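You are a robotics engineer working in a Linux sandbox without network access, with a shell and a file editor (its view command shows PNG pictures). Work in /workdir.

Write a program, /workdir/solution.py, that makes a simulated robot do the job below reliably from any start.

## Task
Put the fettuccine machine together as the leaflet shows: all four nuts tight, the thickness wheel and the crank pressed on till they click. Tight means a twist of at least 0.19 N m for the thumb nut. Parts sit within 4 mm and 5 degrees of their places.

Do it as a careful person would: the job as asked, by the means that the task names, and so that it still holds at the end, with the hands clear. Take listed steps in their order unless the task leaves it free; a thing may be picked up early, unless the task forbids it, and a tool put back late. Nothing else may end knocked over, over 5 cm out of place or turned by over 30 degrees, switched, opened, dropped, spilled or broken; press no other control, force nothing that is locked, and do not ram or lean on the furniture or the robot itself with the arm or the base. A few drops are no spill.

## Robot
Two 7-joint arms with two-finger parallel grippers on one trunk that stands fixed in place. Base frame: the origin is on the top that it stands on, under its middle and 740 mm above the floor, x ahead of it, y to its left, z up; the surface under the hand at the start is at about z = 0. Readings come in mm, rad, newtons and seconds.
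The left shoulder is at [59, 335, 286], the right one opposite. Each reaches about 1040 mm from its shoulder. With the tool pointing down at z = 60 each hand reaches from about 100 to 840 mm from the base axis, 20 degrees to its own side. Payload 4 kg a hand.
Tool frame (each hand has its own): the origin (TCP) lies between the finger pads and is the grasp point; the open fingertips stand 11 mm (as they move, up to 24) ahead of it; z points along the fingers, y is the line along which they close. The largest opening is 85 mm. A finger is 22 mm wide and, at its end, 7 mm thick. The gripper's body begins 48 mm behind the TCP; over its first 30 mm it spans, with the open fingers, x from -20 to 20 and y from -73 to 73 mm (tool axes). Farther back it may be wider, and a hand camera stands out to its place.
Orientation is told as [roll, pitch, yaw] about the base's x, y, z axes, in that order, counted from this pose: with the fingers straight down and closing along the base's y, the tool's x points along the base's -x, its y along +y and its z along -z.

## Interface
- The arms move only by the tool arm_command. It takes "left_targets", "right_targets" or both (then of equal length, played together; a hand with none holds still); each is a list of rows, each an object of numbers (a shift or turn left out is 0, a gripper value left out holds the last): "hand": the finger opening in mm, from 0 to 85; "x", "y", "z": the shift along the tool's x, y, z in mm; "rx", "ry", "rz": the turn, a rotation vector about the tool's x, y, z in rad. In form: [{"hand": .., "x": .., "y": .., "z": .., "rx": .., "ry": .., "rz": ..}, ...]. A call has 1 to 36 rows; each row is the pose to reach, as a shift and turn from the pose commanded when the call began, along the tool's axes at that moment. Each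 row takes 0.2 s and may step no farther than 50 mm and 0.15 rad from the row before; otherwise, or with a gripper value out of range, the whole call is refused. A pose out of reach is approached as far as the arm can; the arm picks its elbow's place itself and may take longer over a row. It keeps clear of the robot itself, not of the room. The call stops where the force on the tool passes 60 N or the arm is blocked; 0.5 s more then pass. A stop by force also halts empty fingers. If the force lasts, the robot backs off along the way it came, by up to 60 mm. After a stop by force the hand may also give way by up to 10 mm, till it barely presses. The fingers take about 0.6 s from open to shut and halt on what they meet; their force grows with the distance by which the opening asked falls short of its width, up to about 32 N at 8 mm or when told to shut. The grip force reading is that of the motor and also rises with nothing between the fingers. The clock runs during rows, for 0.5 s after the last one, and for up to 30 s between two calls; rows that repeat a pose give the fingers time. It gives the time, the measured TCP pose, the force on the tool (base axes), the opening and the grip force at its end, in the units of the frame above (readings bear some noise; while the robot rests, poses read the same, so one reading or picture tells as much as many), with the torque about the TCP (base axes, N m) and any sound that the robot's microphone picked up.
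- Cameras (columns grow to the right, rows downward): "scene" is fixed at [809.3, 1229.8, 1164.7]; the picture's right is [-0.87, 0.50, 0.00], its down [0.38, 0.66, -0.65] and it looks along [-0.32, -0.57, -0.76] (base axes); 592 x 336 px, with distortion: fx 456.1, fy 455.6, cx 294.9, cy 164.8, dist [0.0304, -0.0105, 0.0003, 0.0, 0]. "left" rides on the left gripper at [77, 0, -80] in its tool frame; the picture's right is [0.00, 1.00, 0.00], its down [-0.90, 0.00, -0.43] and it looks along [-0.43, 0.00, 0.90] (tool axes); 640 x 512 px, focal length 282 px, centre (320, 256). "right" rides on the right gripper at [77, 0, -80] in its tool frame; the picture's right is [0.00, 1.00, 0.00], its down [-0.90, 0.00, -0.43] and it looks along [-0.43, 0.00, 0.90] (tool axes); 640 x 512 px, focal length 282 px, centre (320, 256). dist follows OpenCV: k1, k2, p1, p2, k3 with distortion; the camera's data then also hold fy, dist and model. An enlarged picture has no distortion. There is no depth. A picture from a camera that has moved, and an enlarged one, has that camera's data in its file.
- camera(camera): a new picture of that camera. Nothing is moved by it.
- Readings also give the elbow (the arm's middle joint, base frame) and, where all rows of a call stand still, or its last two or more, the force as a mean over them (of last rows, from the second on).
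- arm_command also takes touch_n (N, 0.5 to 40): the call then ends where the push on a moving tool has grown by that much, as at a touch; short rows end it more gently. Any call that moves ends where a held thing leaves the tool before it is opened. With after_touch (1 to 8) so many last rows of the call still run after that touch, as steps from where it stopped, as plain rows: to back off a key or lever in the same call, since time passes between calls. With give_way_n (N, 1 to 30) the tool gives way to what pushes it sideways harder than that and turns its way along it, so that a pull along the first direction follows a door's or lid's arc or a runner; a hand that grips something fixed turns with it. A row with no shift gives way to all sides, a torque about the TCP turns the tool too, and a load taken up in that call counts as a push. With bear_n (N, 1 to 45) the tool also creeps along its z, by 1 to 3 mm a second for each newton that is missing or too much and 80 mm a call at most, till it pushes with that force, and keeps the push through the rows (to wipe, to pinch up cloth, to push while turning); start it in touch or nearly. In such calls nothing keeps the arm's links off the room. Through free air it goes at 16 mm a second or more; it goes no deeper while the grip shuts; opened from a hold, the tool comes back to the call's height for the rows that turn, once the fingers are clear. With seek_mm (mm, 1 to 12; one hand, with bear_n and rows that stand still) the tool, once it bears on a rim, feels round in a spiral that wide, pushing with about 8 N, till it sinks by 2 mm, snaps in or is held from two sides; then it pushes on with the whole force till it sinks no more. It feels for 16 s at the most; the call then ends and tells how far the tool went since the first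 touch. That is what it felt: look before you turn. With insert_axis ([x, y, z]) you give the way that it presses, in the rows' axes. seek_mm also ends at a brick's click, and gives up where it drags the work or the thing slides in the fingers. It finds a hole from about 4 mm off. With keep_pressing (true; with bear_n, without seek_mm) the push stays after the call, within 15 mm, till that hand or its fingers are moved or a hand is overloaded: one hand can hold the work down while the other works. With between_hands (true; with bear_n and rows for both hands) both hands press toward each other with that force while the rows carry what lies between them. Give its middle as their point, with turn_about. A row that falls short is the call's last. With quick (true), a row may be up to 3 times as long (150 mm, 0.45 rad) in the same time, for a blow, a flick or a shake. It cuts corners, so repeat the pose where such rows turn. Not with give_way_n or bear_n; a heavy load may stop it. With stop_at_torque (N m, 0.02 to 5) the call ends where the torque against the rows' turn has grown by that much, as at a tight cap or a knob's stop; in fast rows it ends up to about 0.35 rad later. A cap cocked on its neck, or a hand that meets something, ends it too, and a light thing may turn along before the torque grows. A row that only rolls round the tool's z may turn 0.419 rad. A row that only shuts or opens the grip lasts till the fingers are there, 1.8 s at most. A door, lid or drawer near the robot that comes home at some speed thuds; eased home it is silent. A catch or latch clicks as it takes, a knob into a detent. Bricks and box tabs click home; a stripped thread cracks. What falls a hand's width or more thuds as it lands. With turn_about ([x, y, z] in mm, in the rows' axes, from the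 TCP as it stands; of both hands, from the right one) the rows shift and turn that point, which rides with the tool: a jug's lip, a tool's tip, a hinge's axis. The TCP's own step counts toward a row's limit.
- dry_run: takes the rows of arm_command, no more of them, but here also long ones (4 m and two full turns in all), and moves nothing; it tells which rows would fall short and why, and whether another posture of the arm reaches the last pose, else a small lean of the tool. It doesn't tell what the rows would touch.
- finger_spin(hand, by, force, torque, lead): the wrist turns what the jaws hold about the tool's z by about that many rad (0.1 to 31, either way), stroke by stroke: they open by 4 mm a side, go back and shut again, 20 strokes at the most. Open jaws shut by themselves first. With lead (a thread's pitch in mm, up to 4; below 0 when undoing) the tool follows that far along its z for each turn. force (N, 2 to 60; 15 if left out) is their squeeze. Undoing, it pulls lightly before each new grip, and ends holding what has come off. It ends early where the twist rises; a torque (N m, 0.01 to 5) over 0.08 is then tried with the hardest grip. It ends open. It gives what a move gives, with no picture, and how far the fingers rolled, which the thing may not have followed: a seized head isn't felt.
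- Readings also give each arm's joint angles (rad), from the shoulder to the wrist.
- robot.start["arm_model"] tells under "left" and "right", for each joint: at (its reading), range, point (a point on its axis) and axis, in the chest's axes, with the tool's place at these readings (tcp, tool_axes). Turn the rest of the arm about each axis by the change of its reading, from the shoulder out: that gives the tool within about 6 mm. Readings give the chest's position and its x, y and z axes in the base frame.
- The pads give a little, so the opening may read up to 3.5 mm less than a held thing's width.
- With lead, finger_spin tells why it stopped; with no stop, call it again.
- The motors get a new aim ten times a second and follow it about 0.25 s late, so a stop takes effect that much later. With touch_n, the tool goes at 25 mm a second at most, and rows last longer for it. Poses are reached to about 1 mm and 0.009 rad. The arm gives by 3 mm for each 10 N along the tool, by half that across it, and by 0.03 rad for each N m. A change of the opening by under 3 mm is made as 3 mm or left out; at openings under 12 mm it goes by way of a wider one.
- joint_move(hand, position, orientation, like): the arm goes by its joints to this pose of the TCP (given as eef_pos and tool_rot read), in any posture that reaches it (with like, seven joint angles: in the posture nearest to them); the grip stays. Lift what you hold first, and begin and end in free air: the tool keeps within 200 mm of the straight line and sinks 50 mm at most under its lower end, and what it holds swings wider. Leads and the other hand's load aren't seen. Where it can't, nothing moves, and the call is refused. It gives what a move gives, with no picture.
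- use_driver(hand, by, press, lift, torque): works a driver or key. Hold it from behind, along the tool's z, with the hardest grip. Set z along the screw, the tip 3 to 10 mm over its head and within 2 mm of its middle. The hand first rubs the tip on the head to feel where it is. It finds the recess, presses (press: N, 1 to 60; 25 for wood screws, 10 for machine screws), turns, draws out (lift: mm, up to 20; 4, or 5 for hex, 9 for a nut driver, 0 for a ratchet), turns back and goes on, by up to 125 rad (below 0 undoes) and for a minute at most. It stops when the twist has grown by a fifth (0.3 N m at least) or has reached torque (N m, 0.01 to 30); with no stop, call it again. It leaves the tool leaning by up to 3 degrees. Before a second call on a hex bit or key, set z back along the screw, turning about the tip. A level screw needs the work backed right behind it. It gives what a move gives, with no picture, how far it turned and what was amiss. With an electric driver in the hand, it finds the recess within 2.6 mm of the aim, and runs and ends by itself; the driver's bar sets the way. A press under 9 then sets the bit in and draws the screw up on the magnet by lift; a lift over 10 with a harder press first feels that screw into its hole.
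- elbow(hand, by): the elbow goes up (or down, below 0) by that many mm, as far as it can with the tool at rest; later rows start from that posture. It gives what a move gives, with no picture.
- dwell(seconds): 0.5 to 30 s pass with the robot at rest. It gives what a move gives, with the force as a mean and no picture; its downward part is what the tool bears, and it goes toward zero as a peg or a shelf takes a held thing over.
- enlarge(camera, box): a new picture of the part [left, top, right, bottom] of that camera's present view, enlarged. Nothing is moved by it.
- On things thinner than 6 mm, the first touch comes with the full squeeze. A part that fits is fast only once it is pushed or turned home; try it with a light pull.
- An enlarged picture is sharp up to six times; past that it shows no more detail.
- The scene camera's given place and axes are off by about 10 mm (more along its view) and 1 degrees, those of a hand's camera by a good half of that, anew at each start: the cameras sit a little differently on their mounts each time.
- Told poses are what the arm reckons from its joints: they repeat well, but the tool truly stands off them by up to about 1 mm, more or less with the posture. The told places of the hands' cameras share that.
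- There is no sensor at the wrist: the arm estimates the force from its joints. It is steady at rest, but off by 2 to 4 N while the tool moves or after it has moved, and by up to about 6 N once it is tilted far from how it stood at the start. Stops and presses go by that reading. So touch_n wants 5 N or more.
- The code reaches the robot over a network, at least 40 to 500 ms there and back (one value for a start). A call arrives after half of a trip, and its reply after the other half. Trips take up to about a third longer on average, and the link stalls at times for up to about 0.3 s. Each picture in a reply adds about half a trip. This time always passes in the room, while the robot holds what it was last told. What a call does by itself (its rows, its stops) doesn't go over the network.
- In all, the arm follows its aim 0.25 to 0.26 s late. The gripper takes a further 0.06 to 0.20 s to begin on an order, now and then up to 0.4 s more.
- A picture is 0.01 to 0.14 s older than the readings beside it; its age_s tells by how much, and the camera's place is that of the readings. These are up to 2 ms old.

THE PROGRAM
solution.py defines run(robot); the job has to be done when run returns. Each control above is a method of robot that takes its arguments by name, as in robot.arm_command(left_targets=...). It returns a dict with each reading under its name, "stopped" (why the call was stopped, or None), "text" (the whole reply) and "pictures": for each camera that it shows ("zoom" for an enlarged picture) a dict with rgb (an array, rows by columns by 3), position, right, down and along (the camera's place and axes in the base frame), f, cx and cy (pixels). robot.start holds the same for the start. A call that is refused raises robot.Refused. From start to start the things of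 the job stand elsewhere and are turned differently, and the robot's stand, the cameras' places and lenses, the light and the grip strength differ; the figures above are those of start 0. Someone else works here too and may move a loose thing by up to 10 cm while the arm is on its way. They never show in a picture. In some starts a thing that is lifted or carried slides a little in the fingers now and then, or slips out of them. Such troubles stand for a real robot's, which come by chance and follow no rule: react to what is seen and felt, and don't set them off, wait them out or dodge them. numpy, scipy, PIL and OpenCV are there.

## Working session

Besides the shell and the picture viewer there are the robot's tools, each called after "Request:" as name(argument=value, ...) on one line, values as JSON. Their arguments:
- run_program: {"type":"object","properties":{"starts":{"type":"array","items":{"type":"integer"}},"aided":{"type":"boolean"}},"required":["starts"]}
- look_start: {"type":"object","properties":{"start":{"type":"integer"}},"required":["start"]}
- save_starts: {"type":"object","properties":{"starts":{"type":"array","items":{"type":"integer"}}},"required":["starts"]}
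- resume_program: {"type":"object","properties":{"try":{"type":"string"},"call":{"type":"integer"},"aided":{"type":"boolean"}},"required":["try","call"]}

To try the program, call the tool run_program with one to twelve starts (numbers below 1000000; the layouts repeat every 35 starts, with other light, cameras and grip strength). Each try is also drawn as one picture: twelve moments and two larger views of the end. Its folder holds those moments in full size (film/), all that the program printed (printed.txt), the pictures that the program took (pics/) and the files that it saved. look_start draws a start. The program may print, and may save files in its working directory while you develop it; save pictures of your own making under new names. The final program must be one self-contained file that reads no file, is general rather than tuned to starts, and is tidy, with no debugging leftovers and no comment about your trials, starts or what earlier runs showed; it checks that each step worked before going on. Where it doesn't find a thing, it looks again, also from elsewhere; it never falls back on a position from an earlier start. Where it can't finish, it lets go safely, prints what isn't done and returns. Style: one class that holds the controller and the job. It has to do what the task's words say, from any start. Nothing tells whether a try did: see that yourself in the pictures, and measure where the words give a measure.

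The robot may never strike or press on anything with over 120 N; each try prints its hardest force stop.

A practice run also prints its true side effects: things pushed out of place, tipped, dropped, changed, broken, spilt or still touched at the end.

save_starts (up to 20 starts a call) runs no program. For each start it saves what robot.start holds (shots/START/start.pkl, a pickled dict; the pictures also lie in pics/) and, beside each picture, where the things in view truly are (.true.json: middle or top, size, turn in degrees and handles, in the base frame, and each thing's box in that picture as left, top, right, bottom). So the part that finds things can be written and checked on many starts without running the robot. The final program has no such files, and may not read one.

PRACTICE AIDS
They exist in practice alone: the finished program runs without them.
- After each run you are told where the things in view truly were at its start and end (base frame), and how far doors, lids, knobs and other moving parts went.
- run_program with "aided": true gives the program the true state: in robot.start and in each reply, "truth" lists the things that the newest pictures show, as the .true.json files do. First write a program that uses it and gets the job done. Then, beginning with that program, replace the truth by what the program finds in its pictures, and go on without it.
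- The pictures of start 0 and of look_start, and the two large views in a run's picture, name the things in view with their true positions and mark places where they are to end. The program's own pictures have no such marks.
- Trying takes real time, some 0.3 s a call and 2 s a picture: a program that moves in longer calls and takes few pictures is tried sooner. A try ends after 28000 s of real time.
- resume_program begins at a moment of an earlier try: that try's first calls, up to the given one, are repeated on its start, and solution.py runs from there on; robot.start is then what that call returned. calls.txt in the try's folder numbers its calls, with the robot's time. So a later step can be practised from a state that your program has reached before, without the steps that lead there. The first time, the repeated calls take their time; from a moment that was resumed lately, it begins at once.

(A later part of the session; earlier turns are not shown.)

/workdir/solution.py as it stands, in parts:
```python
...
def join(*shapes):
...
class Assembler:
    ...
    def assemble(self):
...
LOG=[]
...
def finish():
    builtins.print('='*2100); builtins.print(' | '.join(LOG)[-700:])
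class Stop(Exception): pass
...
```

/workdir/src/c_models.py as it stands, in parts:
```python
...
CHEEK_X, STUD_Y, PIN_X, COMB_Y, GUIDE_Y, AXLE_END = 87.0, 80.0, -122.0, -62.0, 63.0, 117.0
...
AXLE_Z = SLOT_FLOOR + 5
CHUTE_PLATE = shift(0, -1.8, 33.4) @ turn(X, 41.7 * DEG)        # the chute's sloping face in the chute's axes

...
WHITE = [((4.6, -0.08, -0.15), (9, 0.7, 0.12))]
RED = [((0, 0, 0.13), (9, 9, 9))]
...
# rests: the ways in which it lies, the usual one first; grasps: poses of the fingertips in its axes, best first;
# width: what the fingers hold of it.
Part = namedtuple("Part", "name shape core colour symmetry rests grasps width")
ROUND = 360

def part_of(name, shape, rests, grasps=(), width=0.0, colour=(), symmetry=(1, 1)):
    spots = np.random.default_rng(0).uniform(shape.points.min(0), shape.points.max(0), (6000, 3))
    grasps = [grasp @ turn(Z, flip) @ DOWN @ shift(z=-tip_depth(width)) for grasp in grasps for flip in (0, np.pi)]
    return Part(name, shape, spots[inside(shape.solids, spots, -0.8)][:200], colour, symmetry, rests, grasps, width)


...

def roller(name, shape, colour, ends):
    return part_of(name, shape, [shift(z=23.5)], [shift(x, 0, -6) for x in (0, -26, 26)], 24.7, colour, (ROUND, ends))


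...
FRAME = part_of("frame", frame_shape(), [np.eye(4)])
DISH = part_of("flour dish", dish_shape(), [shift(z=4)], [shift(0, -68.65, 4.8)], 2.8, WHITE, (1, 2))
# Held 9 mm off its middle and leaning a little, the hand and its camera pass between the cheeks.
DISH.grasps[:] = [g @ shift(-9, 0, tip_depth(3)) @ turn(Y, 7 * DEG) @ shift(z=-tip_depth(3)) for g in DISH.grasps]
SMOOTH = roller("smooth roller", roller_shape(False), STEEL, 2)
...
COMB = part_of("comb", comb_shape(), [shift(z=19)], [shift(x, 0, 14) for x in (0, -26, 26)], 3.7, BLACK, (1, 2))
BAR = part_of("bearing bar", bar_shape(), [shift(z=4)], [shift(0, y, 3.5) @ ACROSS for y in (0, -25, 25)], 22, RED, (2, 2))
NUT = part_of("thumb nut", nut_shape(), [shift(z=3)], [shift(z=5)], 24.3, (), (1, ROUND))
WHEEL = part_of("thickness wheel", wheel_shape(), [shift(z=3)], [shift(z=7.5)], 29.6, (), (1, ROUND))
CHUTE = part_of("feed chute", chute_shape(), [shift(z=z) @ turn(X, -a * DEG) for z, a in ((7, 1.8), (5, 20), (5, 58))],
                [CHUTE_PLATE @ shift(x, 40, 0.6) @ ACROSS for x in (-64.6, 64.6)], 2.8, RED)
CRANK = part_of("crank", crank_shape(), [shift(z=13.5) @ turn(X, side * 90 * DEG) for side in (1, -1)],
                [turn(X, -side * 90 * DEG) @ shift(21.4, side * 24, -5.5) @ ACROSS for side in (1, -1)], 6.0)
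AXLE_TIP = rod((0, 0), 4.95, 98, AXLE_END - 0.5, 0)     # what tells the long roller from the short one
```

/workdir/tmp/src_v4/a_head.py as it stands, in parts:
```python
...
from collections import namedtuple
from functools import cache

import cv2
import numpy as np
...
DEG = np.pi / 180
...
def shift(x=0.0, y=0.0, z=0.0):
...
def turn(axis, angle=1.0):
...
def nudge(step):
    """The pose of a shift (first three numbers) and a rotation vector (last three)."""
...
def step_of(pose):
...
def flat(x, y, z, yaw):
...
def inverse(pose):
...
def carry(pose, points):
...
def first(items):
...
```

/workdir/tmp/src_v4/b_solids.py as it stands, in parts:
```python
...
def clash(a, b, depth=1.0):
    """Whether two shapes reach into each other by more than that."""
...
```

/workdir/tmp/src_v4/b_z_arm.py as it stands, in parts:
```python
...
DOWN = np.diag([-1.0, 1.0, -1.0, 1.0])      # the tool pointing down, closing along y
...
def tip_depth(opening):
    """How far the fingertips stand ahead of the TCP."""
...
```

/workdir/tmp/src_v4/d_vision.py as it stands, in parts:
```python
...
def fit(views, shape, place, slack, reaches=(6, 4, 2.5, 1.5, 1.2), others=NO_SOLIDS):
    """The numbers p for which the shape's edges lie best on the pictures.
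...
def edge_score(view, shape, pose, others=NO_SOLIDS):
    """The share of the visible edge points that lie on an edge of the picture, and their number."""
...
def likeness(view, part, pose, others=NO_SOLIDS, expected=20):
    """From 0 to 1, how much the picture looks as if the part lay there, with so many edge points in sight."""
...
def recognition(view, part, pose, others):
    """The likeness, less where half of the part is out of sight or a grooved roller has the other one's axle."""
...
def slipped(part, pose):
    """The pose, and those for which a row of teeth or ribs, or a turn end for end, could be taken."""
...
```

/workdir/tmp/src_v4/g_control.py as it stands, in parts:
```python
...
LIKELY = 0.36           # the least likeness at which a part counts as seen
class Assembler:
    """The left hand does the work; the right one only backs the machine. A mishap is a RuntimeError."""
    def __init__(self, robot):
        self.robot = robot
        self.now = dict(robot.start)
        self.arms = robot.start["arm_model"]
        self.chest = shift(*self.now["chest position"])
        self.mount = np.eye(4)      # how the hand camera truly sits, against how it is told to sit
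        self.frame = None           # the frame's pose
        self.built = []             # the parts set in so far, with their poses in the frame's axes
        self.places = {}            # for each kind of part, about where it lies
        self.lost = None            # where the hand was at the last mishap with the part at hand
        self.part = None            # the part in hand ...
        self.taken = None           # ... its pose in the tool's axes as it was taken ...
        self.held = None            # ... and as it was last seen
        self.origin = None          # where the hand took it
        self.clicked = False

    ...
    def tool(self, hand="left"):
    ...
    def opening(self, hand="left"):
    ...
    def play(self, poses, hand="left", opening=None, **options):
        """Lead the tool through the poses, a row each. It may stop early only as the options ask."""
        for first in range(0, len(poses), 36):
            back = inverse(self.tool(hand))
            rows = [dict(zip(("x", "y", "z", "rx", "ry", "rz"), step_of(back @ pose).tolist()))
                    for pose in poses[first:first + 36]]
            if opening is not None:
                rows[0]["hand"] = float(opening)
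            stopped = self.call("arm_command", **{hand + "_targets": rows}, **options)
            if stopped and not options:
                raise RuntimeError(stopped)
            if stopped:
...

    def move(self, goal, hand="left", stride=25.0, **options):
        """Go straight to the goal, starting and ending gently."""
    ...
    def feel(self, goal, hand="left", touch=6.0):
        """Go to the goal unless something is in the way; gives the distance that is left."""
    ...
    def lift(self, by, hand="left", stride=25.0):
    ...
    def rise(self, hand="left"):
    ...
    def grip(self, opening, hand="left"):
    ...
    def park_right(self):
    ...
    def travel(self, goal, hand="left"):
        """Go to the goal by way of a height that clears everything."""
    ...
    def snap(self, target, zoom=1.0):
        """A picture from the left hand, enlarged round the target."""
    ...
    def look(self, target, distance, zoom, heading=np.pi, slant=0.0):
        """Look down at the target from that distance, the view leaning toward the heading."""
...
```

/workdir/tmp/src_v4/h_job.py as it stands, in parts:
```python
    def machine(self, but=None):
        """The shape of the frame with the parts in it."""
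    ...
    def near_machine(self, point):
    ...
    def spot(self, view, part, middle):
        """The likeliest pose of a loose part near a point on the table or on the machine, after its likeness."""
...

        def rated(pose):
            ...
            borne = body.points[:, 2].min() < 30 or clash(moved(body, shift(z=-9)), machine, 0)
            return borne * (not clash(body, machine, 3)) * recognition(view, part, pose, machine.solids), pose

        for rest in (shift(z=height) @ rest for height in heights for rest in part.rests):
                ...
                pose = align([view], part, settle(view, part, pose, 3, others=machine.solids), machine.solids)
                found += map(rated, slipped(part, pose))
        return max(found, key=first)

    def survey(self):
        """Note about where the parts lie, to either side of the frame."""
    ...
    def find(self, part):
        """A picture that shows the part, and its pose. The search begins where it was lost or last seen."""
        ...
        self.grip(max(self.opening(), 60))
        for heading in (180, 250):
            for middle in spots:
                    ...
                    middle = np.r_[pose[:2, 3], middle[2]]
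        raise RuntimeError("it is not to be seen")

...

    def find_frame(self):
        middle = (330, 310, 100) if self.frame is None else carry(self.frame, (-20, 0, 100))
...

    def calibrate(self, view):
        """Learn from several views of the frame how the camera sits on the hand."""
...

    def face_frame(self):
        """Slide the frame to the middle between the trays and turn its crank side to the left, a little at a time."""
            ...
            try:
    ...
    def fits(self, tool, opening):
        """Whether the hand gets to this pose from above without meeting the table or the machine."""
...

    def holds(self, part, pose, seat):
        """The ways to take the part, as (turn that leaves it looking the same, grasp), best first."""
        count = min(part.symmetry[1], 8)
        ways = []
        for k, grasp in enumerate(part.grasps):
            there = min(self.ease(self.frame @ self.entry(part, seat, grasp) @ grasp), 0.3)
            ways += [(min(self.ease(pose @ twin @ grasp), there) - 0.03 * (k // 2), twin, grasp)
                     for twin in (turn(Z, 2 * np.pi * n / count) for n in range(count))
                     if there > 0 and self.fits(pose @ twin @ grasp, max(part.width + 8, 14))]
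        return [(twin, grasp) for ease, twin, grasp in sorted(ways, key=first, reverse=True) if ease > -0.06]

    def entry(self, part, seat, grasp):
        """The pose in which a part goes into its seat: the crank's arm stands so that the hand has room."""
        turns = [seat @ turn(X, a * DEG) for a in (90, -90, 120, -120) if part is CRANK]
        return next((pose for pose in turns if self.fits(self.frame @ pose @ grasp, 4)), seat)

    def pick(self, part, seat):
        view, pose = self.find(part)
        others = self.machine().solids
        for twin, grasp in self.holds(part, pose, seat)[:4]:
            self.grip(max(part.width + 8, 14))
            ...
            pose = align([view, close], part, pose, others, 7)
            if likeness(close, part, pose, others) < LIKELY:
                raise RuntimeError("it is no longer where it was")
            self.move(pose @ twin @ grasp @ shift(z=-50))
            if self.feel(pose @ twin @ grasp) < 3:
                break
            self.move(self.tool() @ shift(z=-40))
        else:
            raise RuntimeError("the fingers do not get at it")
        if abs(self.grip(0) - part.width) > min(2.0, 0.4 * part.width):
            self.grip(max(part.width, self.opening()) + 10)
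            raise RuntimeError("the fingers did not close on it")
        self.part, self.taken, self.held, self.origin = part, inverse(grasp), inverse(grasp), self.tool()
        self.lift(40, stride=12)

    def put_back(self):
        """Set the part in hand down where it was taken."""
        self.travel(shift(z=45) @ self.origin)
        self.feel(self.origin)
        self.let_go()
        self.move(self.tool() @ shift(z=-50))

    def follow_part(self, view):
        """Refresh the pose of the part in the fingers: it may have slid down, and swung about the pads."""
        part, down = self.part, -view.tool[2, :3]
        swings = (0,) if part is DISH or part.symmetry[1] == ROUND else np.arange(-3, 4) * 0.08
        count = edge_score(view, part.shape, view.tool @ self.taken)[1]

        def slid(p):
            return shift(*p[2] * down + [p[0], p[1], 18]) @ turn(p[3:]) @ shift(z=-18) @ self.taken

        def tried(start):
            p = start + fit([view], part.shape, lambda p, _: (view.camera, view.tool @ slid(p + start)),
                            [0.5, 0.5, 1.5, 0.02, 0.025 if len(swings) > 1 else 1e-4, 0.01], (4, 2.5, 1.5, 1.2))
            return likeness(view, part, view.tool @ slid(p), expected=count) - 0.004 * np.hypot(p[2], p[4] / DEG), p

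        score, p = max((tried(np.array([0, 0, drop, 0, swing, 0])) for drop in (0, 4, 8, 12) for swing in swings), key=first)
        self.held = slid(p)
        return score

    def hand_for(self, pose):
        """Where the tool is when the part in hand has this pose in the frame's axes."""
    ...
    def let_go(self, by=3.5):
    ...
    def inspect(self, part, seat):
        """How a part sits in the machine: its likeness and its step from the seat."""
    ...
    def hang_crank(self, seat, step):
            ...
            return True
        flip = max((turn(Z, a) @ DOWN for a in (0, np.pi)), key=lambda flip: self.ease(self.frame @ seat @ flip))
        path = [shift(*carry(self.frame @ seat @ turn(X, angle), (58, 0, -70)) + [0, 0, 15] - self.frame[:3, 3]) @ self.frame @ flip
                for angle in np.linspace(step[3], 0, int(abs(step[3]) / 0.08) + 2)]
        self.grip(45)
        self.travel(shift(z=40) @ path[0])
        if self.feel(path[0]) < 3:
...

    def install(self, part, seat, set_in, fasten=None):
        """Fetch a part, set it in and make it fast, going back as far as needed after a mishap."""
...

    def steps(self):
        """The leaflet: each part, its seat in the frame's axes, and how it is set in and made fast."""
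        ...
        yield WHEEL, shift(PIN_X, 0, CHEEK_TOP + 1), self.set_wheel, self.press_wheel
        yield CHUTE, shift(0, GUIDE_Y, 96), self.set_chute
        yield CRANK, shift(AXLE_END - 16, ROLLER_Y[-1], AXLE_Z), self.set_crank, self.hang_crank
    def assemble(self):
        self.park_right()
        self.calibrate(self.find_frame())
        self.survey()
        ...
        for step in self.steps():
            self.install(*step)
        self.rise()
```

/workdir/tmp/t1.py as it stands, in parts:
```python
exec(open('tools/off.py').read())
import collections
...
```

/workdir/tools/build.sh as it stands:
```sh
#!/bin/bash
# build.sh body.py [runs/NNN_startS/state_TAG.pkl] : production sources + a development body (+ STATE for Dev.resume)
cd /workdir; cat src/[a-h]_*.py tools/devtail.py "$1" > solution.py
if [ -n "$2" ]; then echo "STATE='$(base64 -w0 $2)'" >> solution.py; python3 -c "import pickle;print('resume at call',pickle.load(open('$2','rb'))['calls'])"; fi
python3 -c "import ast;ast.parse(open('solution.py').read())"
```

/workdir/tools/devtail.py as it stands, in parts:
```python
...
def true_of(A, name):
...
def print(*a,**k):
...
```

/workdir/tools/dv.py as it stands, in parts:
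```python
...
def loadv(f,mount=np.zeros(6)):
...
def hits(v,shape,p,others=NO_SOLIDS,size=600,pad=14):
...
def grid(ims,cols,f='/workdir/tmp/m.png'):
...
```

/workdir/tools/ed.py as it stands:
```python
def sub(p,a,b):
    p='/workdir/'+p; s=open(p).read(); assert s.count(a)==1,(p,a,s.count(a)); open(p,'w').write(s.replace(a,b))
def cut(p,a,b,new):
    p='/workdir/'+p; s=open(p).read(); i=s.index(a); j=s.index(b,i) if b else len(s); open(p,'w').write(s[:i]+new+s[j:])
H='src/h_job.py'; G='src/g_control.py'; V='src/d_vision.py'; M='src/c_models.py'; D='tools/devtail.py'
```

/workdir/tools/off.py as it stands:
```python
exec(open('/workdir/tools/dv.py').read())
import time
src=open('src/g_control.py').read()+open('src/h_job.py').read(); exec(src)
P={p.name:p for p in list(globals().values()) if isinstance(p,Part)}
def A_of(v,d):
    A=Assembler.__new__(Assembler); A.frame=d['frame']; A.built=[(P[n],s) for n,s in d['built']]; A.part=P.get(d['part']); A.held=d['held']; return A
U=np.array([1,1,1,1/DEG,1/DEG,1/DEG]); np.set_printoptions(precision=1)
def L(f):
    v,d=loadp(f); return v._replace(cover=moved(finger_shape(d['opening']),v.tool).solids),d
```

```bash
cd /workdir; python3 - <<'E'
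exec(open('tools/ed.py').read())
# ---- models
sub(M,'''# width: what the fingers hold of it.
Part = namedtuple("Part", "name shape core colour symmetry rests grasps width")''','''# width: what the fingers hold of it; sure: the likeness from which on it counts as found.
Part = namedtuple("Part", "name shape core colour symmetry rests grasps width sure")''')
sub(M,"colour=(), symmetry=(1, 1)):","colour=(), symmetry=(1, 1), sure=0.36):")
sub(M,"symmetry, rests, grasps, width)\n","symmetry, rests, grasps, width, sure)\n")
sub(M,"2.8, WHITE, (1, 2))","2.8, WHITE, (1, 2), 0.6)")
sub(M,"22, RED, (2, 2))","22, RED, (2, 2), 0.55)")
sub(M,"24.3, (), (1, ROUND))","24.3, (), (1, ROUND), 0.5)")
sub(M,"29.6, (), (1, ROUND))","29.6, (), (1, ROUND), 0.6)")
sub(M,"[shift(z=z) @ turn(X, -a * DEG) for z, a in ((7, 1.8), (5, 20), (5, 58))]","[shift(z=6) @ turn(X, -a * DEG) for a in (1.8, 57, 15, 29, 43, 70)]")
sub(M,"for side in (1, -1)], 6.0)","for side in (1, -1)], 6.0, sure=0.56)")
sub(M,"def roller(name","""def leaning(grasp, angle, width):
    \"\"\"The grasp leant about the line along which the fingers close, with their lower corners no deeper than before.\"\"\"
    return grasp @ shift(z=tip_depth(width) - 11 * abs(np.sin(angle))) @ turn(Y, angle) @ shift(z=-tip_depth(width))


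def roller(name""")
sub(M,"[g @ shift(-9, 0, tip_depth(3)) @ turn(Y, 7 * DEG) @ shift(z=-tip_depth(3)) for g in DISH.grasps]","[leaning(grasp @ shift(-9, 0, 1.3), 7 * DEG, DISH.width) for grasp in DISH.grasps]")
sub('src/a_head.py',"from functools import cache\n","from functools import cache\nfrom itertools import product\n")
# ---- control
sub(G,'''        self.origin = None          # where the hand took it
''','''        self.origin = None          # where it lay
''')
sub(G,'''        self.part = None            # the part in hand ...''','''        self.doubts = []            # where that part seemed to lie but did not
        self.part = None            # the part in hand ...''')
sub(G,'''        for first in range(0, len(poses), 36):''','''        for begin in range(0, len(poses), 36):''')
sub(G,"poses[first:first + 36]","poses[begin:begin + 36]")
# ---- job
sub(H,'''            return borne * (not clash(body, machine, 3)) * recognition(view, part, pose, machine.solids), pose
''','''            doubted = sum(np.linalg.norm(pose[:3, 3] - place) < 15 for place in self.doubts) > 1
            if not borne or doubted or clash(body, machine, 3):
                return 0, pose
            return recognition(view, part, pose, machine.solids), pose
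''')
cut(H,"        for heading in (180, 250):","        raise RuntimeError(\"it is not to be seen\")",'''        for heading, enough in ((180, part.sure), (250, 0.85 * part.sure)):
            for middle in spots:
                for _ in range(2):
                    view = self.look(middle + [0, 0, 15], 300, 1.5, heading * DEG, (25 if part is COMB else 10) * DEG)
                    score, pose = self.spot(view, part, middle)
                    if score > enough and np.linalg.norm((pose[:3, 3] - middle)[:2]) < 100:
                        return view, pose
                    if score < 0.8 * enough:
                        break
                    middle = np.r_[pose[:2, 3], middle[2]]
''')
cut(H,"    def calibrate(self, view):","    def face_frame",'''    def calibrate(self):
        """Learn from several views of the frame how the camera sits on the hand."""
        def place(p, k):
            return views[k].camera @ nudge(p[4:]), shift(*p[:3]) @ self.frame @ turn(Z, p[3])

        def tried(offset):
            start = np.r_[offset, 0, views[0].camera[:3, :3].T @ offset, 0, 0, 0]
            p = start + fit(views, FRAME.shape, lambda p, k: place(start + p, k),
                            [8, 8, 0.3, 0.05, 6, 6, 8, 0.012, 0.012, 0.012], (14, 10, 7, 5, 3, 2, 1.5, 1.2))
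            return min(edge_score(view._replace(camera=place(p, k)[0]), FRAME.shape, place(p, k)[1])[0]
                       for k, view in enumerate(views)), p

        for _ in range(3):
            views = [self.find_frame()]
            for distance, zoom, heading, slant in ((300, 1.4, 80, 12), (230, 1.1, 180, -8), (300, 1.4, 280, 12)):
                views.append(self.look(carry(self.frame, (-20, 0, 100)), distance, zoom, heading * DEG, slant * DEG))
            score, p = max(map(tried, product((0, -7, 7), (0, -7, 7), (0,))), key=first)
            if score > 0.4:
                self.frame, self.mount = place(p * [1, 1, 0, 1, 1, 1, 1, 1, 1, 1], 0)[1], nudge(p[4:])
                return
        raise RuntimeError("the views of the frame do not agree")

''')
cut(H,"    def holds(self","    def entry(",'''    def holds(self, part, pose, seat):
        """The ways to take the part, as (turn that leaves it looking the same, grasp), best first."""
        twins = [turn(Z, a) for a in np.linspace(0, 2 * np.pi, min(part.symmetry[1], 8), endpoint=False)]
        ways = []
        for leans in ((0,), (-12, 12), (-24, 24)):
            for (k, upright), lean in product(enumerate(part.grasps), leans):
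                grasp = leaning(upright, lean * DEG, part.width)
                goal = self.frame @ self.entry(part, seat, grasp) @ grasp
                if lean and not self.fits(shift(z=20) @ goal, part.width):
                    continue
                there = min(self.ease(goal), 0.3)
                for twin in twins:
                    ease = min(self.ease(pose @ twin @ grasp), there)
                    if ease > 0.02 and self.fits(pose @ twin @ grasp, max(part.width + 8, 14)):
                        ways.append((ease - 0.03 * (k // 2) - abs(lean) / 400, twin, grasp))
            if any(way[0] > 0.08 for way in ways):
                break
        return [way[1:] for way in sorted(ways, key=first, reverse=True)]

''')
cut(H,"            if likeness(close, part, pose, others) < LIKELY:","    def hand_for",'''            if likeness(close, part, pose, others) < LIKELY:
                self.doubts.append(pose[:3, 3])
                raise RuntimeError("it is no longer where it was")
            self.move(pose @ twin @ grasp @ shift(z=-50))
            if self.feel(pose @ twin @ grasp) < 3:
                break
            self.move(self.tool() @ shift(z=-40))
        else:
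            self.doubts.append(pose[:3, 3])
            raise RuntimeError("the fingers do not get at it")
        if abs(self.grip(0) - part.width) > min(2.0, 0.4 * part.width) or not self.grips_true(part, inverse(grasp)):
            self.grip(max(part.width, self.opening()) + 10)
            raise RuntimeError("the fingers did not close on it as meant")
        self.part, self.taken, self.held, self.origin = part, inverse(grasp), inverse(grasp), pose @ twin
        if not self.near_machine(pose[:3, 3]):
            self.places[part.name] = pose[:3, 3] * [1, 1, 0]
        self.lift(40, stride=12)

    def grips_true(self, part, taken):
        """Whether a long part lies in the shut fingers as planned: it may have been moved along them meanwhile."""
        if part.symmetry[1] == ROUND:
            return True
        view = self.snap((self.tool() @ taken)[:3, 3], 1.1)
        count = edge_score(view, part.shape, view.tool @ taken)[1]

        def tried(x):
            def place(p, _=0):
                return view.camera, view.tool @ shift(x) @ nudge(p) @ taken
            p = fit([view], part.shape, place, [2.5, 0.5, 1, 0.01, 0.015, 0.01], (4, 2.5, 1.5))
            return likeness(view, part, place(p)[1], expected=count) - 0.06 * (abs(x + p[0]) > 6), x + p[0]

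        return abs(max(map(tried, range(-66, 67, 6)), key=first)[1]) <= 6

    def put_down(self):
        """Set the part in hand back where it lay. The chute would not stand there, so it is laid where the dish was."""
        poses = [self.origin]
        if self.part is CHUTE:
            poses = [flat(*self.places[DISH.name], k * 90 * DEG) @ shift(y=-50) @ CHUTE.rests[1] for k in range(4)]
        pose = max(poses, key=lambda pose: self.ease(pose @ inverse(self.held)))
        self.travel(shift(z=45) @ pose @ inverse(self.held))
        self.feel(pose @ inverse(self.held))
        self.places[self.part.name], self.lost = pose[:3, 3] * [1, 1, 0], None
        self.let_go()
        self.move(self.tool() @ shift(z=-50))

    def follow_part(self, view):
        """Refresh the pose of the part in the fingers: it may have slid down, swung about the pads, or sagged."""
        part, down = self.part, -view.tool[2, :3]
        swings, sags = np.arange(-3, 4) * 0.08, (0,)
        if part is DISH or part.symmetry[1] == ROUND:
            swings = (0,)
        if part is CHUTE:
            swings, sags = (-0.08, 0, 0.08), np.sign(self.taken[1, 3]) * np.array([0, 0.05, 0.1])
        count = edge_score(view, part.shape, view.tool @ self.taken)[1]

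        def slid(p):
            return shift(*p[2] * down + [p[0], p[1], 18]) @ turn(p[3:]) @ shift(z=-18) @ self.taken

        def tried(drop, sag, swing):
            start = np.array([0, 0, drop, sag, swing, 0])
            p = start + fit([view], part.shape, lambda p, _: (view.camera, view.tool @ slid(p + start)),
                            [0.5, 0.5, 1.5, 0.02, 0.025 if len(swings) > 1 else 1e-4, 0.01], (4, 2.5, 1.5, 1.2))
            return likeness(view, part, view.tool @ slid(p), expected=count) - 0.004 * np.hypot(p[2], p[4] / DEG), p

        score, p = max((tried(*start) for start in product((0, 4, 8, 12), sags, swings)), key=first)
        self.held = slid(p)
        return score

''')
cut(H,"        flip = max((turn(Z, a) @ DOWN","        self.grip(45)\n        self.travel",'''        grasp = turn(Y, 20 * DEG) @ turn(Z, np.pi) @ DOWN @ shift(z=-16)
        path = [self.frame @ shift(*carry(seat @ turn(X, angle), (58, 0, -70))) @ grasp
                for angle in np.linspace(step[3], 0, int(abs(step[3]) / 0.08) + 2)]
''')
cut(H,"    def install(self","    def steps(",'''    def recover(self, part, mishap):
        """Get the hands clear after a mishap; a part that met the machine may have pushed it."""
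        print(f"{part.name}: {mishap}")
        self.lost = self.tool()[:3, 3]
        with suppress(RuntimeError):
            self.rise()
            self.park_right()
            if self.near_machine(self.lost):
                self.find_frame()

    def install(self, part, seat, set_in, fasten=None):
        """Fetch a part, set it in and make it fast, going back as far as needed after a mishap."""
        placed, failures, self.clicked, self.lost, self.doubts = False, 0, False, None, []
        for _ in range(12):
            try:
                if self.part and failures >= 3:
                    self.put_down()
                if not placed:
                    if not self.part:
                        failures = 0
                        self.pick(part, seat)
                    set_in(seat)
                score, step = self.inspect(part, seat)
                placed = self.clicked or score > LIKELY and abs(step[2]) < (8 if part is NUT else 3)
                if not placed:
                    self.lost = carry(self.frame, seat[:3, 3])
                    print(f"{part.name}: it does not sit in its place")
                elif not fasten or fasten(seat, step):
                    self.built.append((part, seat @ nudge(step * [1, 1, 0, 0, 0, 1])))
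                    return
            except RuntimeError as mishap:
                failures += 1
                self.recover(part, mishap)
        raise RuntimeError(f"the {part.name} could not be fitted")

    def clear_rack(self):
        """A chute that neither stands nor lies flat leans over the comb and is laid aside first."""
        self.lost, self.doubts = None, []
        for _ in range(5):
            try:
                if not self.part:
                    if not 10 * DEG < np.arccos(self.find(CHUTE)[1][2, 2]) < 48 * DEG:
                        return
                    self.pick(CHUTE, CHUTE_SEAT)
                return self.put_down()
            except RuntimeError as mishap:
                self.recover(CHUTE, mishap)
        raise RuntimeError("the feed chute could not be taken off the comb")

''')
sub(H,"yield CHUTE, shift(0, GUIDE_Y, 96), self.set_chute","yield CHUTE, CHUTE_SEAT, self.set_chute")
sub(M,"CHUTE_PLATE = shift","CHUTE_SEAT = shift(0, GUIDE_Y, 96)\nCHUTE_PLATE = shift")
sub(H,"self.calibrate(self.find_frame())","self.calibrate()")
sub(H,"            self.install(*step)\n","            self.install(*step)\n            if step[0] is DISH:\n                self.clear_rack()\n")
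sub('src/a_head.py',"from functools import cache\n","from contextlib import suppress\nfrom functools import cache\n")
sub(D,"    def find_frame(self):","""    def grips_true(self, *a):
        r = super().grips_true(*a)
        if not r: print('  v%03d grip is off' % self.shots)
        return r
    def calibrate(self):
        super().calibrate(); print('  mount', step_of(self.mount) * U, self.frame[:2, 3], [(t['centre'], t['yaw']) for t in true_of(self, 'frame')])
    def find_frame(self):""")
E
cat > tmp/t2.py <<'E'
exec(open('tools/off.py').read())
# calibration on all saved runs
for r in sorted(glob.glob('runs/030_start*')+glob.glob('runs/026_start[0368]')):
    vs=[L(r+'/v%03d'%k) for k in (1,2,3,4)]; it=iter(v for v,d in vs)
    A=Assembler.__new__(Assembler); A.frame=vs[1][1]['frame']; A.find_frame=lambda: next(it); A.look=lambda *a: next(it); t=time.time()
    A.calibrate(); T=[t for t in vs[1][1]['truth'] if 'frame' in t['name']][0]
    sc=[round(float(edge_score(v._replace(camera=v.camera@A.mount),FRAME.shape,A.frame)[0]),2) for v,d in vs]
    print(r,step_of(A.mount)*U,T['centre'][:2]-carry(A.frame,(-20.5,0,0))[:2],sc,'%.1f s'%(time.time()-t))
for f in ('runs/030_start9/v081','runs/030_start9/v082','runs/030_start9/v085','runs/030_start9/v086','runs/030_start5/v080','runs/030_start5/v084','runs/030_start4/v085','runs/030_start4/v086','runs/026_start8/v086','runs/026_start0/v081'):
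    v,d=L(f); A=A_of(v,d); A.taken=d['held0']; t=time.time(); s=A.follow_part(v); T=[t for t in d['truth'] if 'chute' in t['name']][0]
    print(f,'%.2f'%s,T['centre']-carry(v.tool@A.held,(CHUTE.shape.points.min(0)+CHUTE.shape.points.max(0))/2),'%.1f s'%(time.time()-t))
E
python3 tmp/t2.py
```

```text
runs/026_start0 [-1.6  2.6 10.6 -0.3  0.   0.3] [-0.3  0.2] [0.76, 0.73, 0.74, 0.72] 15.2 s
runs/026_start3 [ 6.  -2.  -9.2  0.1 -0.3 -0.3] [0.2 0.4] [0.77, 0.74, 0.72, 0.7] 15.3 s
runs/026_start6 [-1.4  2.6  1.8  0.5  0.2 -0.7] [0.5 0. ] [0.71, 0.73, 0.73, 0.68] 13.0 s
runs/026_start8 [  2.4  -2.2 -12.7   0.4  -0.1   0.1] [-1.   0.3] [0.79, 0.74, 0.76, 0.7] 14.3 s
runs/030_start11 [-3.7 -1.6 -1.8  0.2 -0.3 -0.4] [0.4 0. ] [0.72, 0.7, 0.69, 0.63] 13.4 s
runs/030_start4 [-3.2 -0.7  5.2  0.3 -0.4  0.4] [0.1 1.3] [0.71, 0.75, 0.76, 0.64] 14.2 s
runs/030_start5 [ 1.3  5.4 -6.1  0.2 -0.3 -0.2] [ 1.4 -0.5] [0.71, 0.68, 0.64, 0.58] 14.6 s
runs/030_start6 [-1.7  2.5  1.8  0.5  0.2 -0.8] [0.4 0.1] [0.72, 0.73, 0.73, 0.68] 14.9 s
runs/030_start7 [ 0.2  0.1 -0.8 -0.5 -0.1 -0.1] [ 0.  -0.4] [0.66, 0.64, 0.64, 0.59] 14.8 s
runs/030_start9 [-1.1 -2.4  7.2  0.2  0.1  0.4] [-1.4 -0.9] [0.69, 0.68, 0.66, 0.63] 13.5 s
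runs/030_start9/v081 0.58 [-1.6 -0.3  0.1] 1.2 s
runs/030_start9/v082 0.58 [-0.4 -0.   0.3] 1.1 s
runs/030_start9/v085 0.61 [-1.2 -0.9 -0.3] 1.3 s
runs/030_start9/v086 0.58 [-0.5  0.1 -0.2] 1.4 s
runs/030_start5/v080 0.72 [ 0.6  0.4 -0.8] 1.4 s
runs/030_start5/v084 0.65 [ 0.2 -0.4 -1.1] 1.2 s
runs/030_start4/v085 0.77 [ 0.3 -0.2  0.7] 1.1 s
runs/030_start4/v086 0.75 [-0.2 -0.3  0.2] 1.2 s
runs/026_start8/v086 0.81 [0.3 0.5 0.8] 1.4 s
runs/026_start0/v081 0.62 [-0.8  0.8  0.8] 1.3 s
```

```bash
cd /workdir; python3 - <<'E'
exec(open('tools/ed.py').read())
sub(H,'''        swings, sags = np.arange(-3, 4) * 0.08, (0,)
        if part is DISH or part.symmetry[1] == ROUND:
            swings = (0,)
        if part is CHUTE:
            swings, sags = (-0.08, 0, 0.08), np.sign(self.taken[1, 3]) * np.array([0, 0.05, 0.1])
''','''        swings, sags, slack = np.arange(-3, 4) * 0.08, (0,), [0.5, 0.5, 1.5, 0.02, 0.025, 0.01]
        if part is DISH or part.symmetry[1] == ROUND:
            swings, slack[4] = (0,), 1e-4
        if part is CHUTE:
            swings, sags, slack[0] = (-0.08, 0, 0.08), np.sign(self.taken[1, 3]) * np.array([0, 0.05, 0.1]), 2.0
''')
sub(H,'''            p = start + fit([view], part.shape, lambda p, _: (view.camera, view.tool @ slid(p + start)),
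                            [0.5, 0.5, 1.5, 0.02, 0.025 if len(swings) > 1 else 1e-4, 0.01], (4, 2.5, 1.5, 1.2))
''','''            p = start + fit([view], part.shape, lambda p, _: (view.camera, view.tool @ slid(p + start)), slack, (4, 2.5, 1.5, 1.2))
''')
E
cat > tmp/t3.py <<'E'
exec(open('tools/off.py').read())
for f in ('runs/030_start9/v081','runs/030_start9/v082','runs/030_start9/v085','runs/030_start9/v086','runs/030_start5/v080','runs/030_start5/v084','runs/030_start4/v085','runs/030_start4/v086','runs/026_start8/v086','runs/026_start0/v081'):
    v,d=L(f); A=A_of(v,d); A.taken=d['held0']; t=time.time(); s=A.follow_part(v); T=[t for t in d['truth'] if 'chute' in t['name']][0]
    print(f,'%.2f'%s,T['centre']-carry(v.tool@A.held,(CHUTE.shape.points.min(0)+CHUTE.shape.points.max(0))/2),'%.1f s'%(time.time()-t),A.taken[1,3].round())
ims=[]
A.doubts=[]; A.built=[]; A.frame=flat(340,340,0,90*DEG)
for v,m in [(loadv('runs/009_start%d/r%d'%(s,k)),m) for s,m in ((13,(230,50,0)),(32,(200,20,0))) for k in (0,1)]+[(L('runs/030_start9/v091')[0],(240,10,0))]:
    t=time.time(); s,p=A.spot(v,CHUTE,np.array(m)); print('%.2f'%s,p[:3,3],'tilt',np.arccos(p[2,2])/DEG,carry(p,(CHUTE.shape.points.min(0)+CHUTE.shape.points.max(0))/2),'%.1f s'%(time.time()-t)); ims.append(hits(v,CHUTE.shape,p,size=400))
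grid(ims,5)
E
python3 tmp/t3.py
```

```text
runs/030_start9/v081 0.58 [-1.6 -0.3  0.1] 1.3 s -65.0
runs/030_start9/v082 0.58 [-1.7 -0.2 -0.1] 1.1 s -65.0
runs/030_start9/v085 0.68 [-0.8 -1.1 -0.1] 1.2 s -65.0
runs/030_start9/v086 0.64 [-0.4 -0.1  0.2] 1.2 s -65.0
runs/030_start5/v080 0.74 [ 1.2  0.2 -0.4] 1.1 s -65.0
runs/030_start5/v084 0.67 [ 0.8 -0.7 -0.6] 1.1 s -65.0
runs/030_start4/v085 0.78 [ 0.5 -0.3  0.8] 1.2 s -65.0
runs/030_start4/v086 0.75 [-0.  -0.3  0.3] 1.0 s -65.0
runs/026_start8/v086 0.80 [0.8 0.4 1.1] 1.0 s -65.0
runs/026_start0/v081 0.61 [-0.6  0.8  1. ] 1.3 s -65.0
0.78 [220.1  69.3   3.5] tilt 29.000000002056098 [265.6  72.8  29.4] 10.6 s
0.70 [219.8  71.4   9.4] tilt 28.999999998501675 [265.3  74.8  35.2] 12.8 s
0.53 [227.7   4.    2.5] tilt 56.999999999777685 [175.8  11.1   3.8] 11.5 s
0.60 [229.3   1.4  -2.8] tilt 57.000000003418265 [177.3   8.6  -1.4] 13.7 s
0.41 [245.7  10.8  17.9] tilt 69.99999999630974 [194.6  16.5   7.4] 12.4 s
```

```bash
cd /workdir; python3 - <<'E'
exec(open('tools/ed.py').read())
sub(H,"(-0.08, 0, 0.08), np.sign(self.taken[1, 3]) * np.array([0, 0.05, 0.1]), 2.0","(-0.06, -0.03, 0, 0.03, 0.06), np.sign(self.taken[1, 3]) * np.arange(5) * 0.03, 2.0")
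sub(H,"product((0, 4, 8, 12), sags, swings)","product((0, 3, 6, 9, 12), sags, swings)")
sub(H,'''                found += map(rated, slipped(part, pose))
''','''                found += map(rated, slipped(part, pose))
            if max(found, key=first)[0] > 1.4 * part.sure:
                break
''')
E
head -4 tmp/t3.py > tmp/t4.py; python3 tmp/t4.py
```

```text
runs/030_start9/v081 0.70 [-0.7 -0.5  0.2] 3.2 s -65.0
runs/030_start9/v082 0.72 [-0.5 -0.5  0.3] 3.7 s -65.0
runs/030_start9/v085 0.71 [-0.3 -1.3  0.1] 3.8 s -65.0
runs/030_start9/v086 0.70 [ 0.3 -0.4  0.5] 3.3 s -65.0
runs/030_start5/v080 0.74 [ 1.   0.2 -0.5] 3.6 s -65.0
runs/030_start5/v084 0.68 [ 0.7 -0.7 -0.7] 3.9 s -65.0
runs/030_start4/v085 0.78 [ 0.5 -0.3  0.8] 3.4 s -65.0
runs/030_start4/v086 0.76 [-0.1 -0.3  0.2] 3.6 s -65.0
runs/026_start8/v086 0.81 [0.5 0.4 0.9] 4.4 s -65.0
runs/026_start0/v081 0.77 [-1.1  0.4  0.6] 4.1 s -65.0
```

```bash
cd /workdir; cat > tmp/quick.py <<'E'
class Stop(Exception): pass
class Dev2(Dev):
    finds=0; looks=0
    def find(self,part):
        self.finds+=1; self.looks=0
        if self.finds>4: raise Stop('fifth find')
        return super().find(part)
    def spot(self,*a):
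        self.looks+=1
        if self.looks>7: raise Stop('not found in 7 looks')
        return super().spot(*a)
    def install(self,*a):
        self.finds=0; super().install(*a); self.finds=0
    def steps(self):
        s=list(super().steps()); return s[:10]+s[12:]
    def tighten_nut(self,seat,step): return True
def run(robot):
    A=Dev2(robot)
    try: A.assemble(); print('ALL DONE')
    except (RuntimeError,Stop) as e: print('FAILED',e)
    finish()
E
python3 - <<'E'
exec(open('tools/ed.py').read())
sub(D,"builtins.print('='*2100); builtins.print(' | '.join(LOG)[-700:])","builtins.print(' '*2400); builtins.print(' | '.join(LOG)[-700:])")
E
tools/build.sh tmp/quick.py; python3 -m pyflakes solution.py 2>/dev/null | head
```

```text
(no output)
```

Request:
run_program(starts=[6,7,11,13,32,9,26,30,22,21,34,24], aided=true)

```text
start 6: the program ran to its end; ended at 1201 s after 628 calls; force stops 0; side effects: none; picture: runs/031_start6/film.png
truly, at the start (base frame, mm): pasta machine frame middle [270.0, 247.0, 75.0], turned -65.0 degrees; long grooved roller middle [275.0, -64.0, 24.0], turned 175.0 degrees; short grooved roller middle [369.0, -76.0, 24.0], turned 175.0 degrees; smooth roller middle [322.0, -76.0, 24.0], turned 175.0 degrees; smooth roller middle [228.0, -76.0, 24.0], turned 175.0 degrees; scraper comb middle [188.0, -75.0, 32.0], turned 90.0 degrees; feed chute middle [127.0, -75.0, 51.0], turned 90.0 degrees; flour dish middle [190.0, 622.0, 13.0], turned 90.0 degrees; bearing bar middle [207.0, 445.0, 11.0], turned 90.0 degrees; bearing bar middle [207.0, 500.0, 11.0], turned 90.0 degrees; thumb nut middle [330.0, 445.0, 13.0], turned 90.0 degrees; thumb nut middle [330.0, 500.0, 13.0], turned 90.0 degrees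; thumb nut middle [382.0, 445.0, 13.0], turned 90.0 degrees; thumb nut middle [382.0, 500.0, 13.0], turned 90.0 degrees; thickness wheel middle [377.0, 688.0, 14.0], turned -84.0 degrees; hand crank middle [348.0, 590.0, 14.0], turned 180.0 degrees
truly, at the end (base frame, mm): pasta machine frame middle [346.0, 245.0, 75.0], turned 87.0 degrees; long grooved roller middle [388.0, 274.0, 102.0], turned -3.0 degrees; short grooved roller middle [362.0, 266.0, 102.0], turned 177.0 degrees; smooth roller middle [306.0, 268.0, 102.0], turned 178.0 degrees; smooth roller middle [332.0, 267.0, 102.0], turned 177.0 degrees; scraper comb middle [409.0, 263.0, 110.0], turned 87.0 degrees; feed chute middle [256.0, 271.0, 141.0], turned 87.0 degrees; flour dish middle [346.0, 266.0, 21.0], turned 87.0 degrees; bearing bar middle [343.0, 179.0, 132.0], turned 87.0 degrees; bearing bar middle [350.0, 337.0, 132.0], turned 75.0 degrees; thumb nut middle [422.0, 175.0, 153.0], turned -138.0 degrees; thumb nut middle [272.0, 357.0, 153.0], turned 177.0 degrees; thumb nut middle [382.0, 445.0, 13.0], turned 90.0 degrees; thumb nut middle [382.0, 500.0, 13.0], turned 90.0 degrees; thickness wheel middle [341.0, 144.0, 135.0], turned 4.0 degrees; hand crank middle [396.0, 405.0, 67.0], turned -4.0 degrees
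                                                                                                                                                                                                                                                                                                                                                                                                                                                                                                                                                                                                                                                                                                                                                                                                                                                                                                                                                                                                                                                                                                                                                                                                                                                                                                                                                                                                                                                                                                                                                                                                                                                                                                                                                                                                                                                                                                                                                                                                                                                                                                                                                                                                                                                                                                                                                                                                                                                      
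bearing bar: it does not go in | bearing bar: it does not go in | bearing bar: it does not go in | bearing bar: it does not go in | ALL DONE

start 7: the program ran to its end; ended at 522 s after 228 calls; force stops 0; side effects: none; picture: runs/031_start7/film.png
truly, at the start (base frame, mm): pasta machine frame middle [290.0, 289.0, 75.0], turned -174.0 degrees; long grooved roller middle [337.0, -20.0, 24.0], turned 168.0 degrees; short grooved roller middle [429.0, -44.0, 24.0], turned 167.0 degrees; smooth roller middle [382.0, -38.0, 24.0], turned 167.0 degrees; smooth roller middle [289.0, -25.0, 24.0], turned 167.0 degrees; scraper comb middle [250.0, -20.0, 32.0], turned 82.0 degrees; feed chute middle [189.0, -12.0, 51.0], turned 82.0 degrees; flour dish middle [247.0, 650.0, 13.0], turned -174.0 degrees; bearing bar middle [257.0, 495.0, 11.0], turned 90.0 degrees; bearing bar middle [257.0, 550.0, 11.0], turned 90.0 degrees; thumb nut middle [380.0, 495.0, 13.0], turned 90.0 degrees; thumb nut middle [380.0, 550.0, 13.0], turned 90.0 degrees; thumb nut middle [432.0, 495.0, 13.0], turned 90.0 degrees; thumb nut middle [432.0, 550.0, 13.0], turned 90.0 degrees; thickness wheel middle [420.0, 715.0, 14.0], turned 90.0 degrees; hand crank middle [398.0, 640.0, 14.0], turned 180.0 degrees
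truly, at the end (base frame, mm): pasta machine frame middle [330.0, 300.0, 75.0], turned 94.0 degrees; long grooved roller middle [337.0, -20.0, 24.0], turned 171.0 degrees; short grooved roller middle [344.0, 322.0, 102.0], turned -176.0 degrees; smooth roller middle [288.0, 319.0, 102.0], turned -175.0 degrees; smooth roller middle [314.0, 321.0, 102.0], turned -176.0 degrees; scraper comb middle [250.0, -20.0, 32.0], turned 82.0 degrees; feed chute middle [189.0, -12.0, 51.0], turned 82.0 degrees; flour dish middle [329.0, 320.0, 21.0], turned -86.0 degrees; bearing bar middle [257.0, 495.0, 11.0], turned 90.0 degrees; bearing bar middle [257.0, 550.0, 11.0], turned 90.0 degrees; thumb nut middle [380.0, 495.0, 13.0], turned 90.0 degrees; thumb nut middle [380.0, 550.0, 13.0], turned 90.0 degrees; thumb nut middle [432.0, 495.0, 13.0], turned 90.0 degrees; thumb nut middle [432.0, 550.0, 13.0], turned 90.0 degrees; thickness wheel middle [420.0, 715.0, 14.0], turned 90.0 degrees; hand crank middle [398.0, 640.0, 14.0], turned 180.0 degrees
.] TRUE-EST [ -94.5 -320.    24. ] tilt 90
FAILED not found in 7 looks
                                                                                                                                                                                                                                                                                                                                                                                                                                                                                                                                                                                                                                                                                                                                                                                                                                                                                                                                                                                                                                                                                                                                                                                                                                                                                                                   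                                                                                                                                                                                                                                                                                                                                                                                                                                                                                                                                                                                                                                                                                                                                                                                                                                                                                                                                                                                                                                                                                                                                                                             
FAILED not found in 7 looks

start 11: the program ran to its end; ended at 1182 s after 524 calls; force stops 0; side effects: none; picture: runs/031_start11/film.png
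truly, at the start (base frame, mm): pasta machine frame middle [311.0, 289.0, 75.0], turned 174.0 degrees; long grooved roller middle [289.0, -23.0, 24.0], turned 177.0 degrees; short grooved roller middle [383.0, -32.0, 24.0], turned 176.0 degrees; smooth roller middle [336.0, -33.0, 24.0], turned 176.0 degrees; smooth roller middle [242.0, -36.0, 24.0], turned 176.0 degrees; scraper comb middle [202.0, -37.0, 32.0], turned 92.0 degrees; feed chute middle [141.0, -38.0, 51.0], turned 92.0 degrees; flour dish middle [190.0, 672.0, 13.0], turned 90.0 degrees; bearing bar middle [207.0, 495.0, 11.0], turned 90.0 degrees; bearing bar middle [207.0, 550.0, 11.0], turned 90.0 degrees; thumb nut middle [330.0, 495.0, 13.0], turned 90.0 degrees; thumb nut middle [330.0, 550.0, 13.0], turned 90.0 degrees; thumb nut middle [382.0, 495.0, 13.0], turned 90.0 degrees; thumb nut middle [382.0, 550.0, 13.0], turned 90.0 degrees; thickness wheel middle [305.0, 738.0, 14.0], turned 74.0 degrees; hand crank middle [348.0, 640.0, 14.0], turned 180.0 degrees
truly, at the end (base frame, mm): pasta machine frame middle [325.0, 287.0, 75.0], turned 97.0 degrees; long grooved roller middle [362.0, 324.0, 102.0], turned -173.0 degrees; short grooved roller middle [337.0, 310.0, 102.0], turned -174.0 degrees; smooth roller middle [282.0, 302.0, 102.0], turned -173.0 degrees; smooth roller middle [307.0, 306.0, 102.0], turned -173.0 degrees; scraper comb middle [384.0, 316.0, 110.0], turned 97.0 degrees; feed chute middle [225.0, 296.0, 32.0], turned 91.0 degrees; flour dish middle [323.0, 308.0, 21.0], turned 97.0 degrees; bearing bar middle [335.0, 222.0, 132.0], turned 97.0 degrees; bearing bar middle [311.0, 393.0, 132.0], turned 97.0 degrees; thumb nut middle [232.0, 384.0, 153.0], turned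 97.0 degrees; thumb nut middle [413.0, 231.0, 153.0], turned 15.0 degrees; thumb nut middle [382.0, 495.0, 13.0], turned 90.0 degrees; thumb nut middle [382.0, 550.0, 13.0], turned 90.0 degrees; thickness wheel middle [338.0, 187.0, 135.0], turned 171.0 degrees; hand crank middle [348.0, 640.0, 14.0], turned 180.0 degrees
                                                                                                                                                                                                                                                                                                                                                                                                                                                                                                                                                                                                                                                                                                                                                                                                                                                                                                                                                                                                                                                                                                                                                                                                                                                                                                                                                                                                                                                                                                                                                                                                                                                                                                                                                                                                                                                                                                                                                                                                                                                                                                                                                           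                                                                                                                                                                                                                                                      
short grooved roller: the fingers did not close on it as meant | thumb nut: it is no longer where it was | feed chute: it does not sit in its place | FAILED not found in 7 looks

start 13: the program ran to its end; ended at 1055 s after 530 calls; force stops 0; side effects: none; picture: runs/031_start13/film.png
truly, at the start (base frame, mm): pasta machine frame middle [332.0, 386.0, 75.0], turned -4.0 degrees; long grooved roller middle [381.0, 42.0, 24.0], turned 180.0 degrees; short grooved roller middle [476.0, 32.0, 24.0], turned 179.0 degrees; smooth roller middle [429.0, 31.0, 24.0], turned 179.0 degrees; smooth roller middle [335.0, 29.0, 24.0], turned 179.0 degrees; scraper comb middle [296.0, 28.0, 32.0], turned 91.0 degrees; feed chute middle [259.0, 82.0, 30.0], turned -86.0 degrees; flour dish middle [290.0, 722.0, 13.0], turned 90.0 degrees; bearing bar middle [307.0, 545.0, 11.0], turned 90.0 degrees; bearing bar middle [307.0, 600.0, 11.0], turned 90.0 degrees; thumb nut middle [430.0, 545.0, 13.0], turned 90.0 degrees; thumb nut middle [430.0, 600.0, 13.0], turned 90.0 degrees; thumb nut middle [482.0, 545.0, 13.0], turned 90.0 degrees; thumb nut middle [482.0, 600.0, 13.0], turned 90.0 degrees; thickness wheel middle [375.0, 834.0, 10.0], turned 123.0 degrees; hand crank middle [448.0, 690.0, 14.0], turned 180.0 degrees
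truly, at the end (base frame, mm): pasta machine frame middle [343.0, 346.0, 75.0], turned 88.0 degrees; long grooved roller middle [385.0, 376.0, 102.0], turned -2.0 degrees; short grooved roller middle [359.0, 367.0, 102.0], turned 179.0 degrees; smooth roller middle [302.0, 369.0, 102.0], turned 179.0 degrees; smooth roller middle [329.0, 368.0, 102.0], turned 178.0 degrees; scraper comb middle [405.0, 366.0, 110.0], turned 88.0 degrees; feed chute middle [252.0, 371.0, 141.0], turned 88.0 degrees; flour dish middle [344.0, 366.0, 21.0], turned 88.0 degrees; bearing bar middle [346.0, 441.0, 132.0], turned 78.0 degrees; bearing bar middle [340.0, 281.0, 132.0], turned 88.0 degrees; thumb nut middle [430.0, 545.0, 13.0], turned 90.0 degrees; thumb nut middle [420.0, 278.0, 153.0], turned 178.0 degrees; thumb nut middle [267.0, 457.0, 153.0], turned 178.0 degrees; thumb nut middle [482.0, 600.0, 13.0], turned 90.0 degrees; thickness wheel middle [339.0, 245.0, 135.0], turned -148.0 degrees; hand crank middle [389.0, 506.0, 67.0], turned 179.0 degrees
ect crank 0.54 [-1.4 -0.   1.6  0.3 -0.1  0.1] TRUE-EST [-1.  -2.1 -1. ] tilt 90
ALL DONE
                                                                                                                                                                                                                                                                                                                                                                                                                                                                                                                                                                                                                                                                                                                                                                                                                                                                                                                                                                                                                                                                                                                                                                                                                                                                                         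                                                                                                                                                                                                                                                                                                                                                                                                                                                                                                                                                                                                                                                                                                                                                                                                                                                                                                                                                                                                                                                                                                                                                                                                       
ALL DONE

start 32: the program ran to its end; ended at 1141 s after 517 calls; force stops 0; side effects: none; picture: runs/031_start32/film.png
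truly, at the start (base frame, mm): pasta machine frame middle [343.0, 340.0, 75.0], turned -21.0 degrees; long grooved roller middle [375.0, 13.0, 24.0], turned 166.0 degrees; short grooved roller middle [465.0, -14.0, 24.0], turned 166.0 degrees; smooth roller middle [419.0, -6.0, 24.0], turned 166.0 degrees; smooth roller middle [326.0, 9.0, 24.0], turned 166.0 degrees; scraper comb middle [287.0, 15.0, 32.0], turned 81.0 degrees; feed chute middle [175.0, 14.0, 6.0], turned 82.0 degrees; flour dish middle [290.0, 722.0, 13.0], turned 90.0 degrees; bearing bar middle [307.0, 545.0, 11.0], turned 90.0 degrees; bearing bar middle [307.0, 600.0, 11.0], turned 90.0 degrees; thumb nut middle [430.0, 545.0, 13.0], turned 90.0 degrees; thumb nut middle [430.0, 600.0, 13.0], turned 90.0 degrees; thumb nut middle [482.0, 545.0, 13.0], turned 90.0 degrees; thumb nut middle [482.0, 600.0, 13.0], turned 90.0 degrees; thickness wheel middle [272.0, 837.0, 10.0], turned 2.0 degrees; hand crank middle [448.0, 690.0, 14.0], turned 180.0 degrees
truly, at the end (base frame, mm): pasta machine frame middle [340.0, 312.0, 75.0], turned 82.0 degrees; long grooved roller middle [385.0, 337.0, 102.0], turned -8.0 degrees; short grooved roller middle [357.0, 330.0, 102.0], turned 172.0 degrees; smooth roller middle [303.0, 338.0, 102.0], turned 173.0 degrees; smooth roller middle [329.0, 334.0, 102.0], turned 173.0 degrees; scraper comb middle [405.0, 323.0, 110.0], turned 82.0 degrees; feed chute middle [253.0, 345.0, 141.0], turned 82.0 degrees; flour dish middle [343.0, 332.0, 21.0], turned 82.0 degrees; bearing bar middle [352.0, 404.0, 132.0], turned -108.0 degrees; bearing bar middle [331.0, 247.0, 132.0], turned 83.0 degrees; thumb nut middle [430.0, 545.0, 13.0], turned 90.0 degrees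; thumb nut middle [411.0, 235.0, 153.0], turned 172.0 degrees; thumb nut middle [275.0, 429.0, 153.0], turned 172.0 degrees; thumb nut middle [482.0, 600.0, 13.0], turned 90.0 degrees; thickness wheel middle [327.0, 211.0, 135.0], turned 88.0 degrees; hand crank middle [403.0, 467.0, 67.0], turned -12.0 degrees
 0.7  0.1  0.   0.1] TRUE-EST [ 0.3 -0.7 -1.2] tilt 90
ALL DONE
                                                                                                                                                                                                                                                                                                                                                                                                                                                                                                                                                                                                                                                                                                                                                                                                                                                                                                                                                                                                                                                                                                                                                                                                                                                                                                                                                                                                                                                                                                                                                                                                                                                                                                                                                                                                                                                                                                                                                                                                                                                                                                      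                                                                                                                                                                                                                                                                                                                                                                                          
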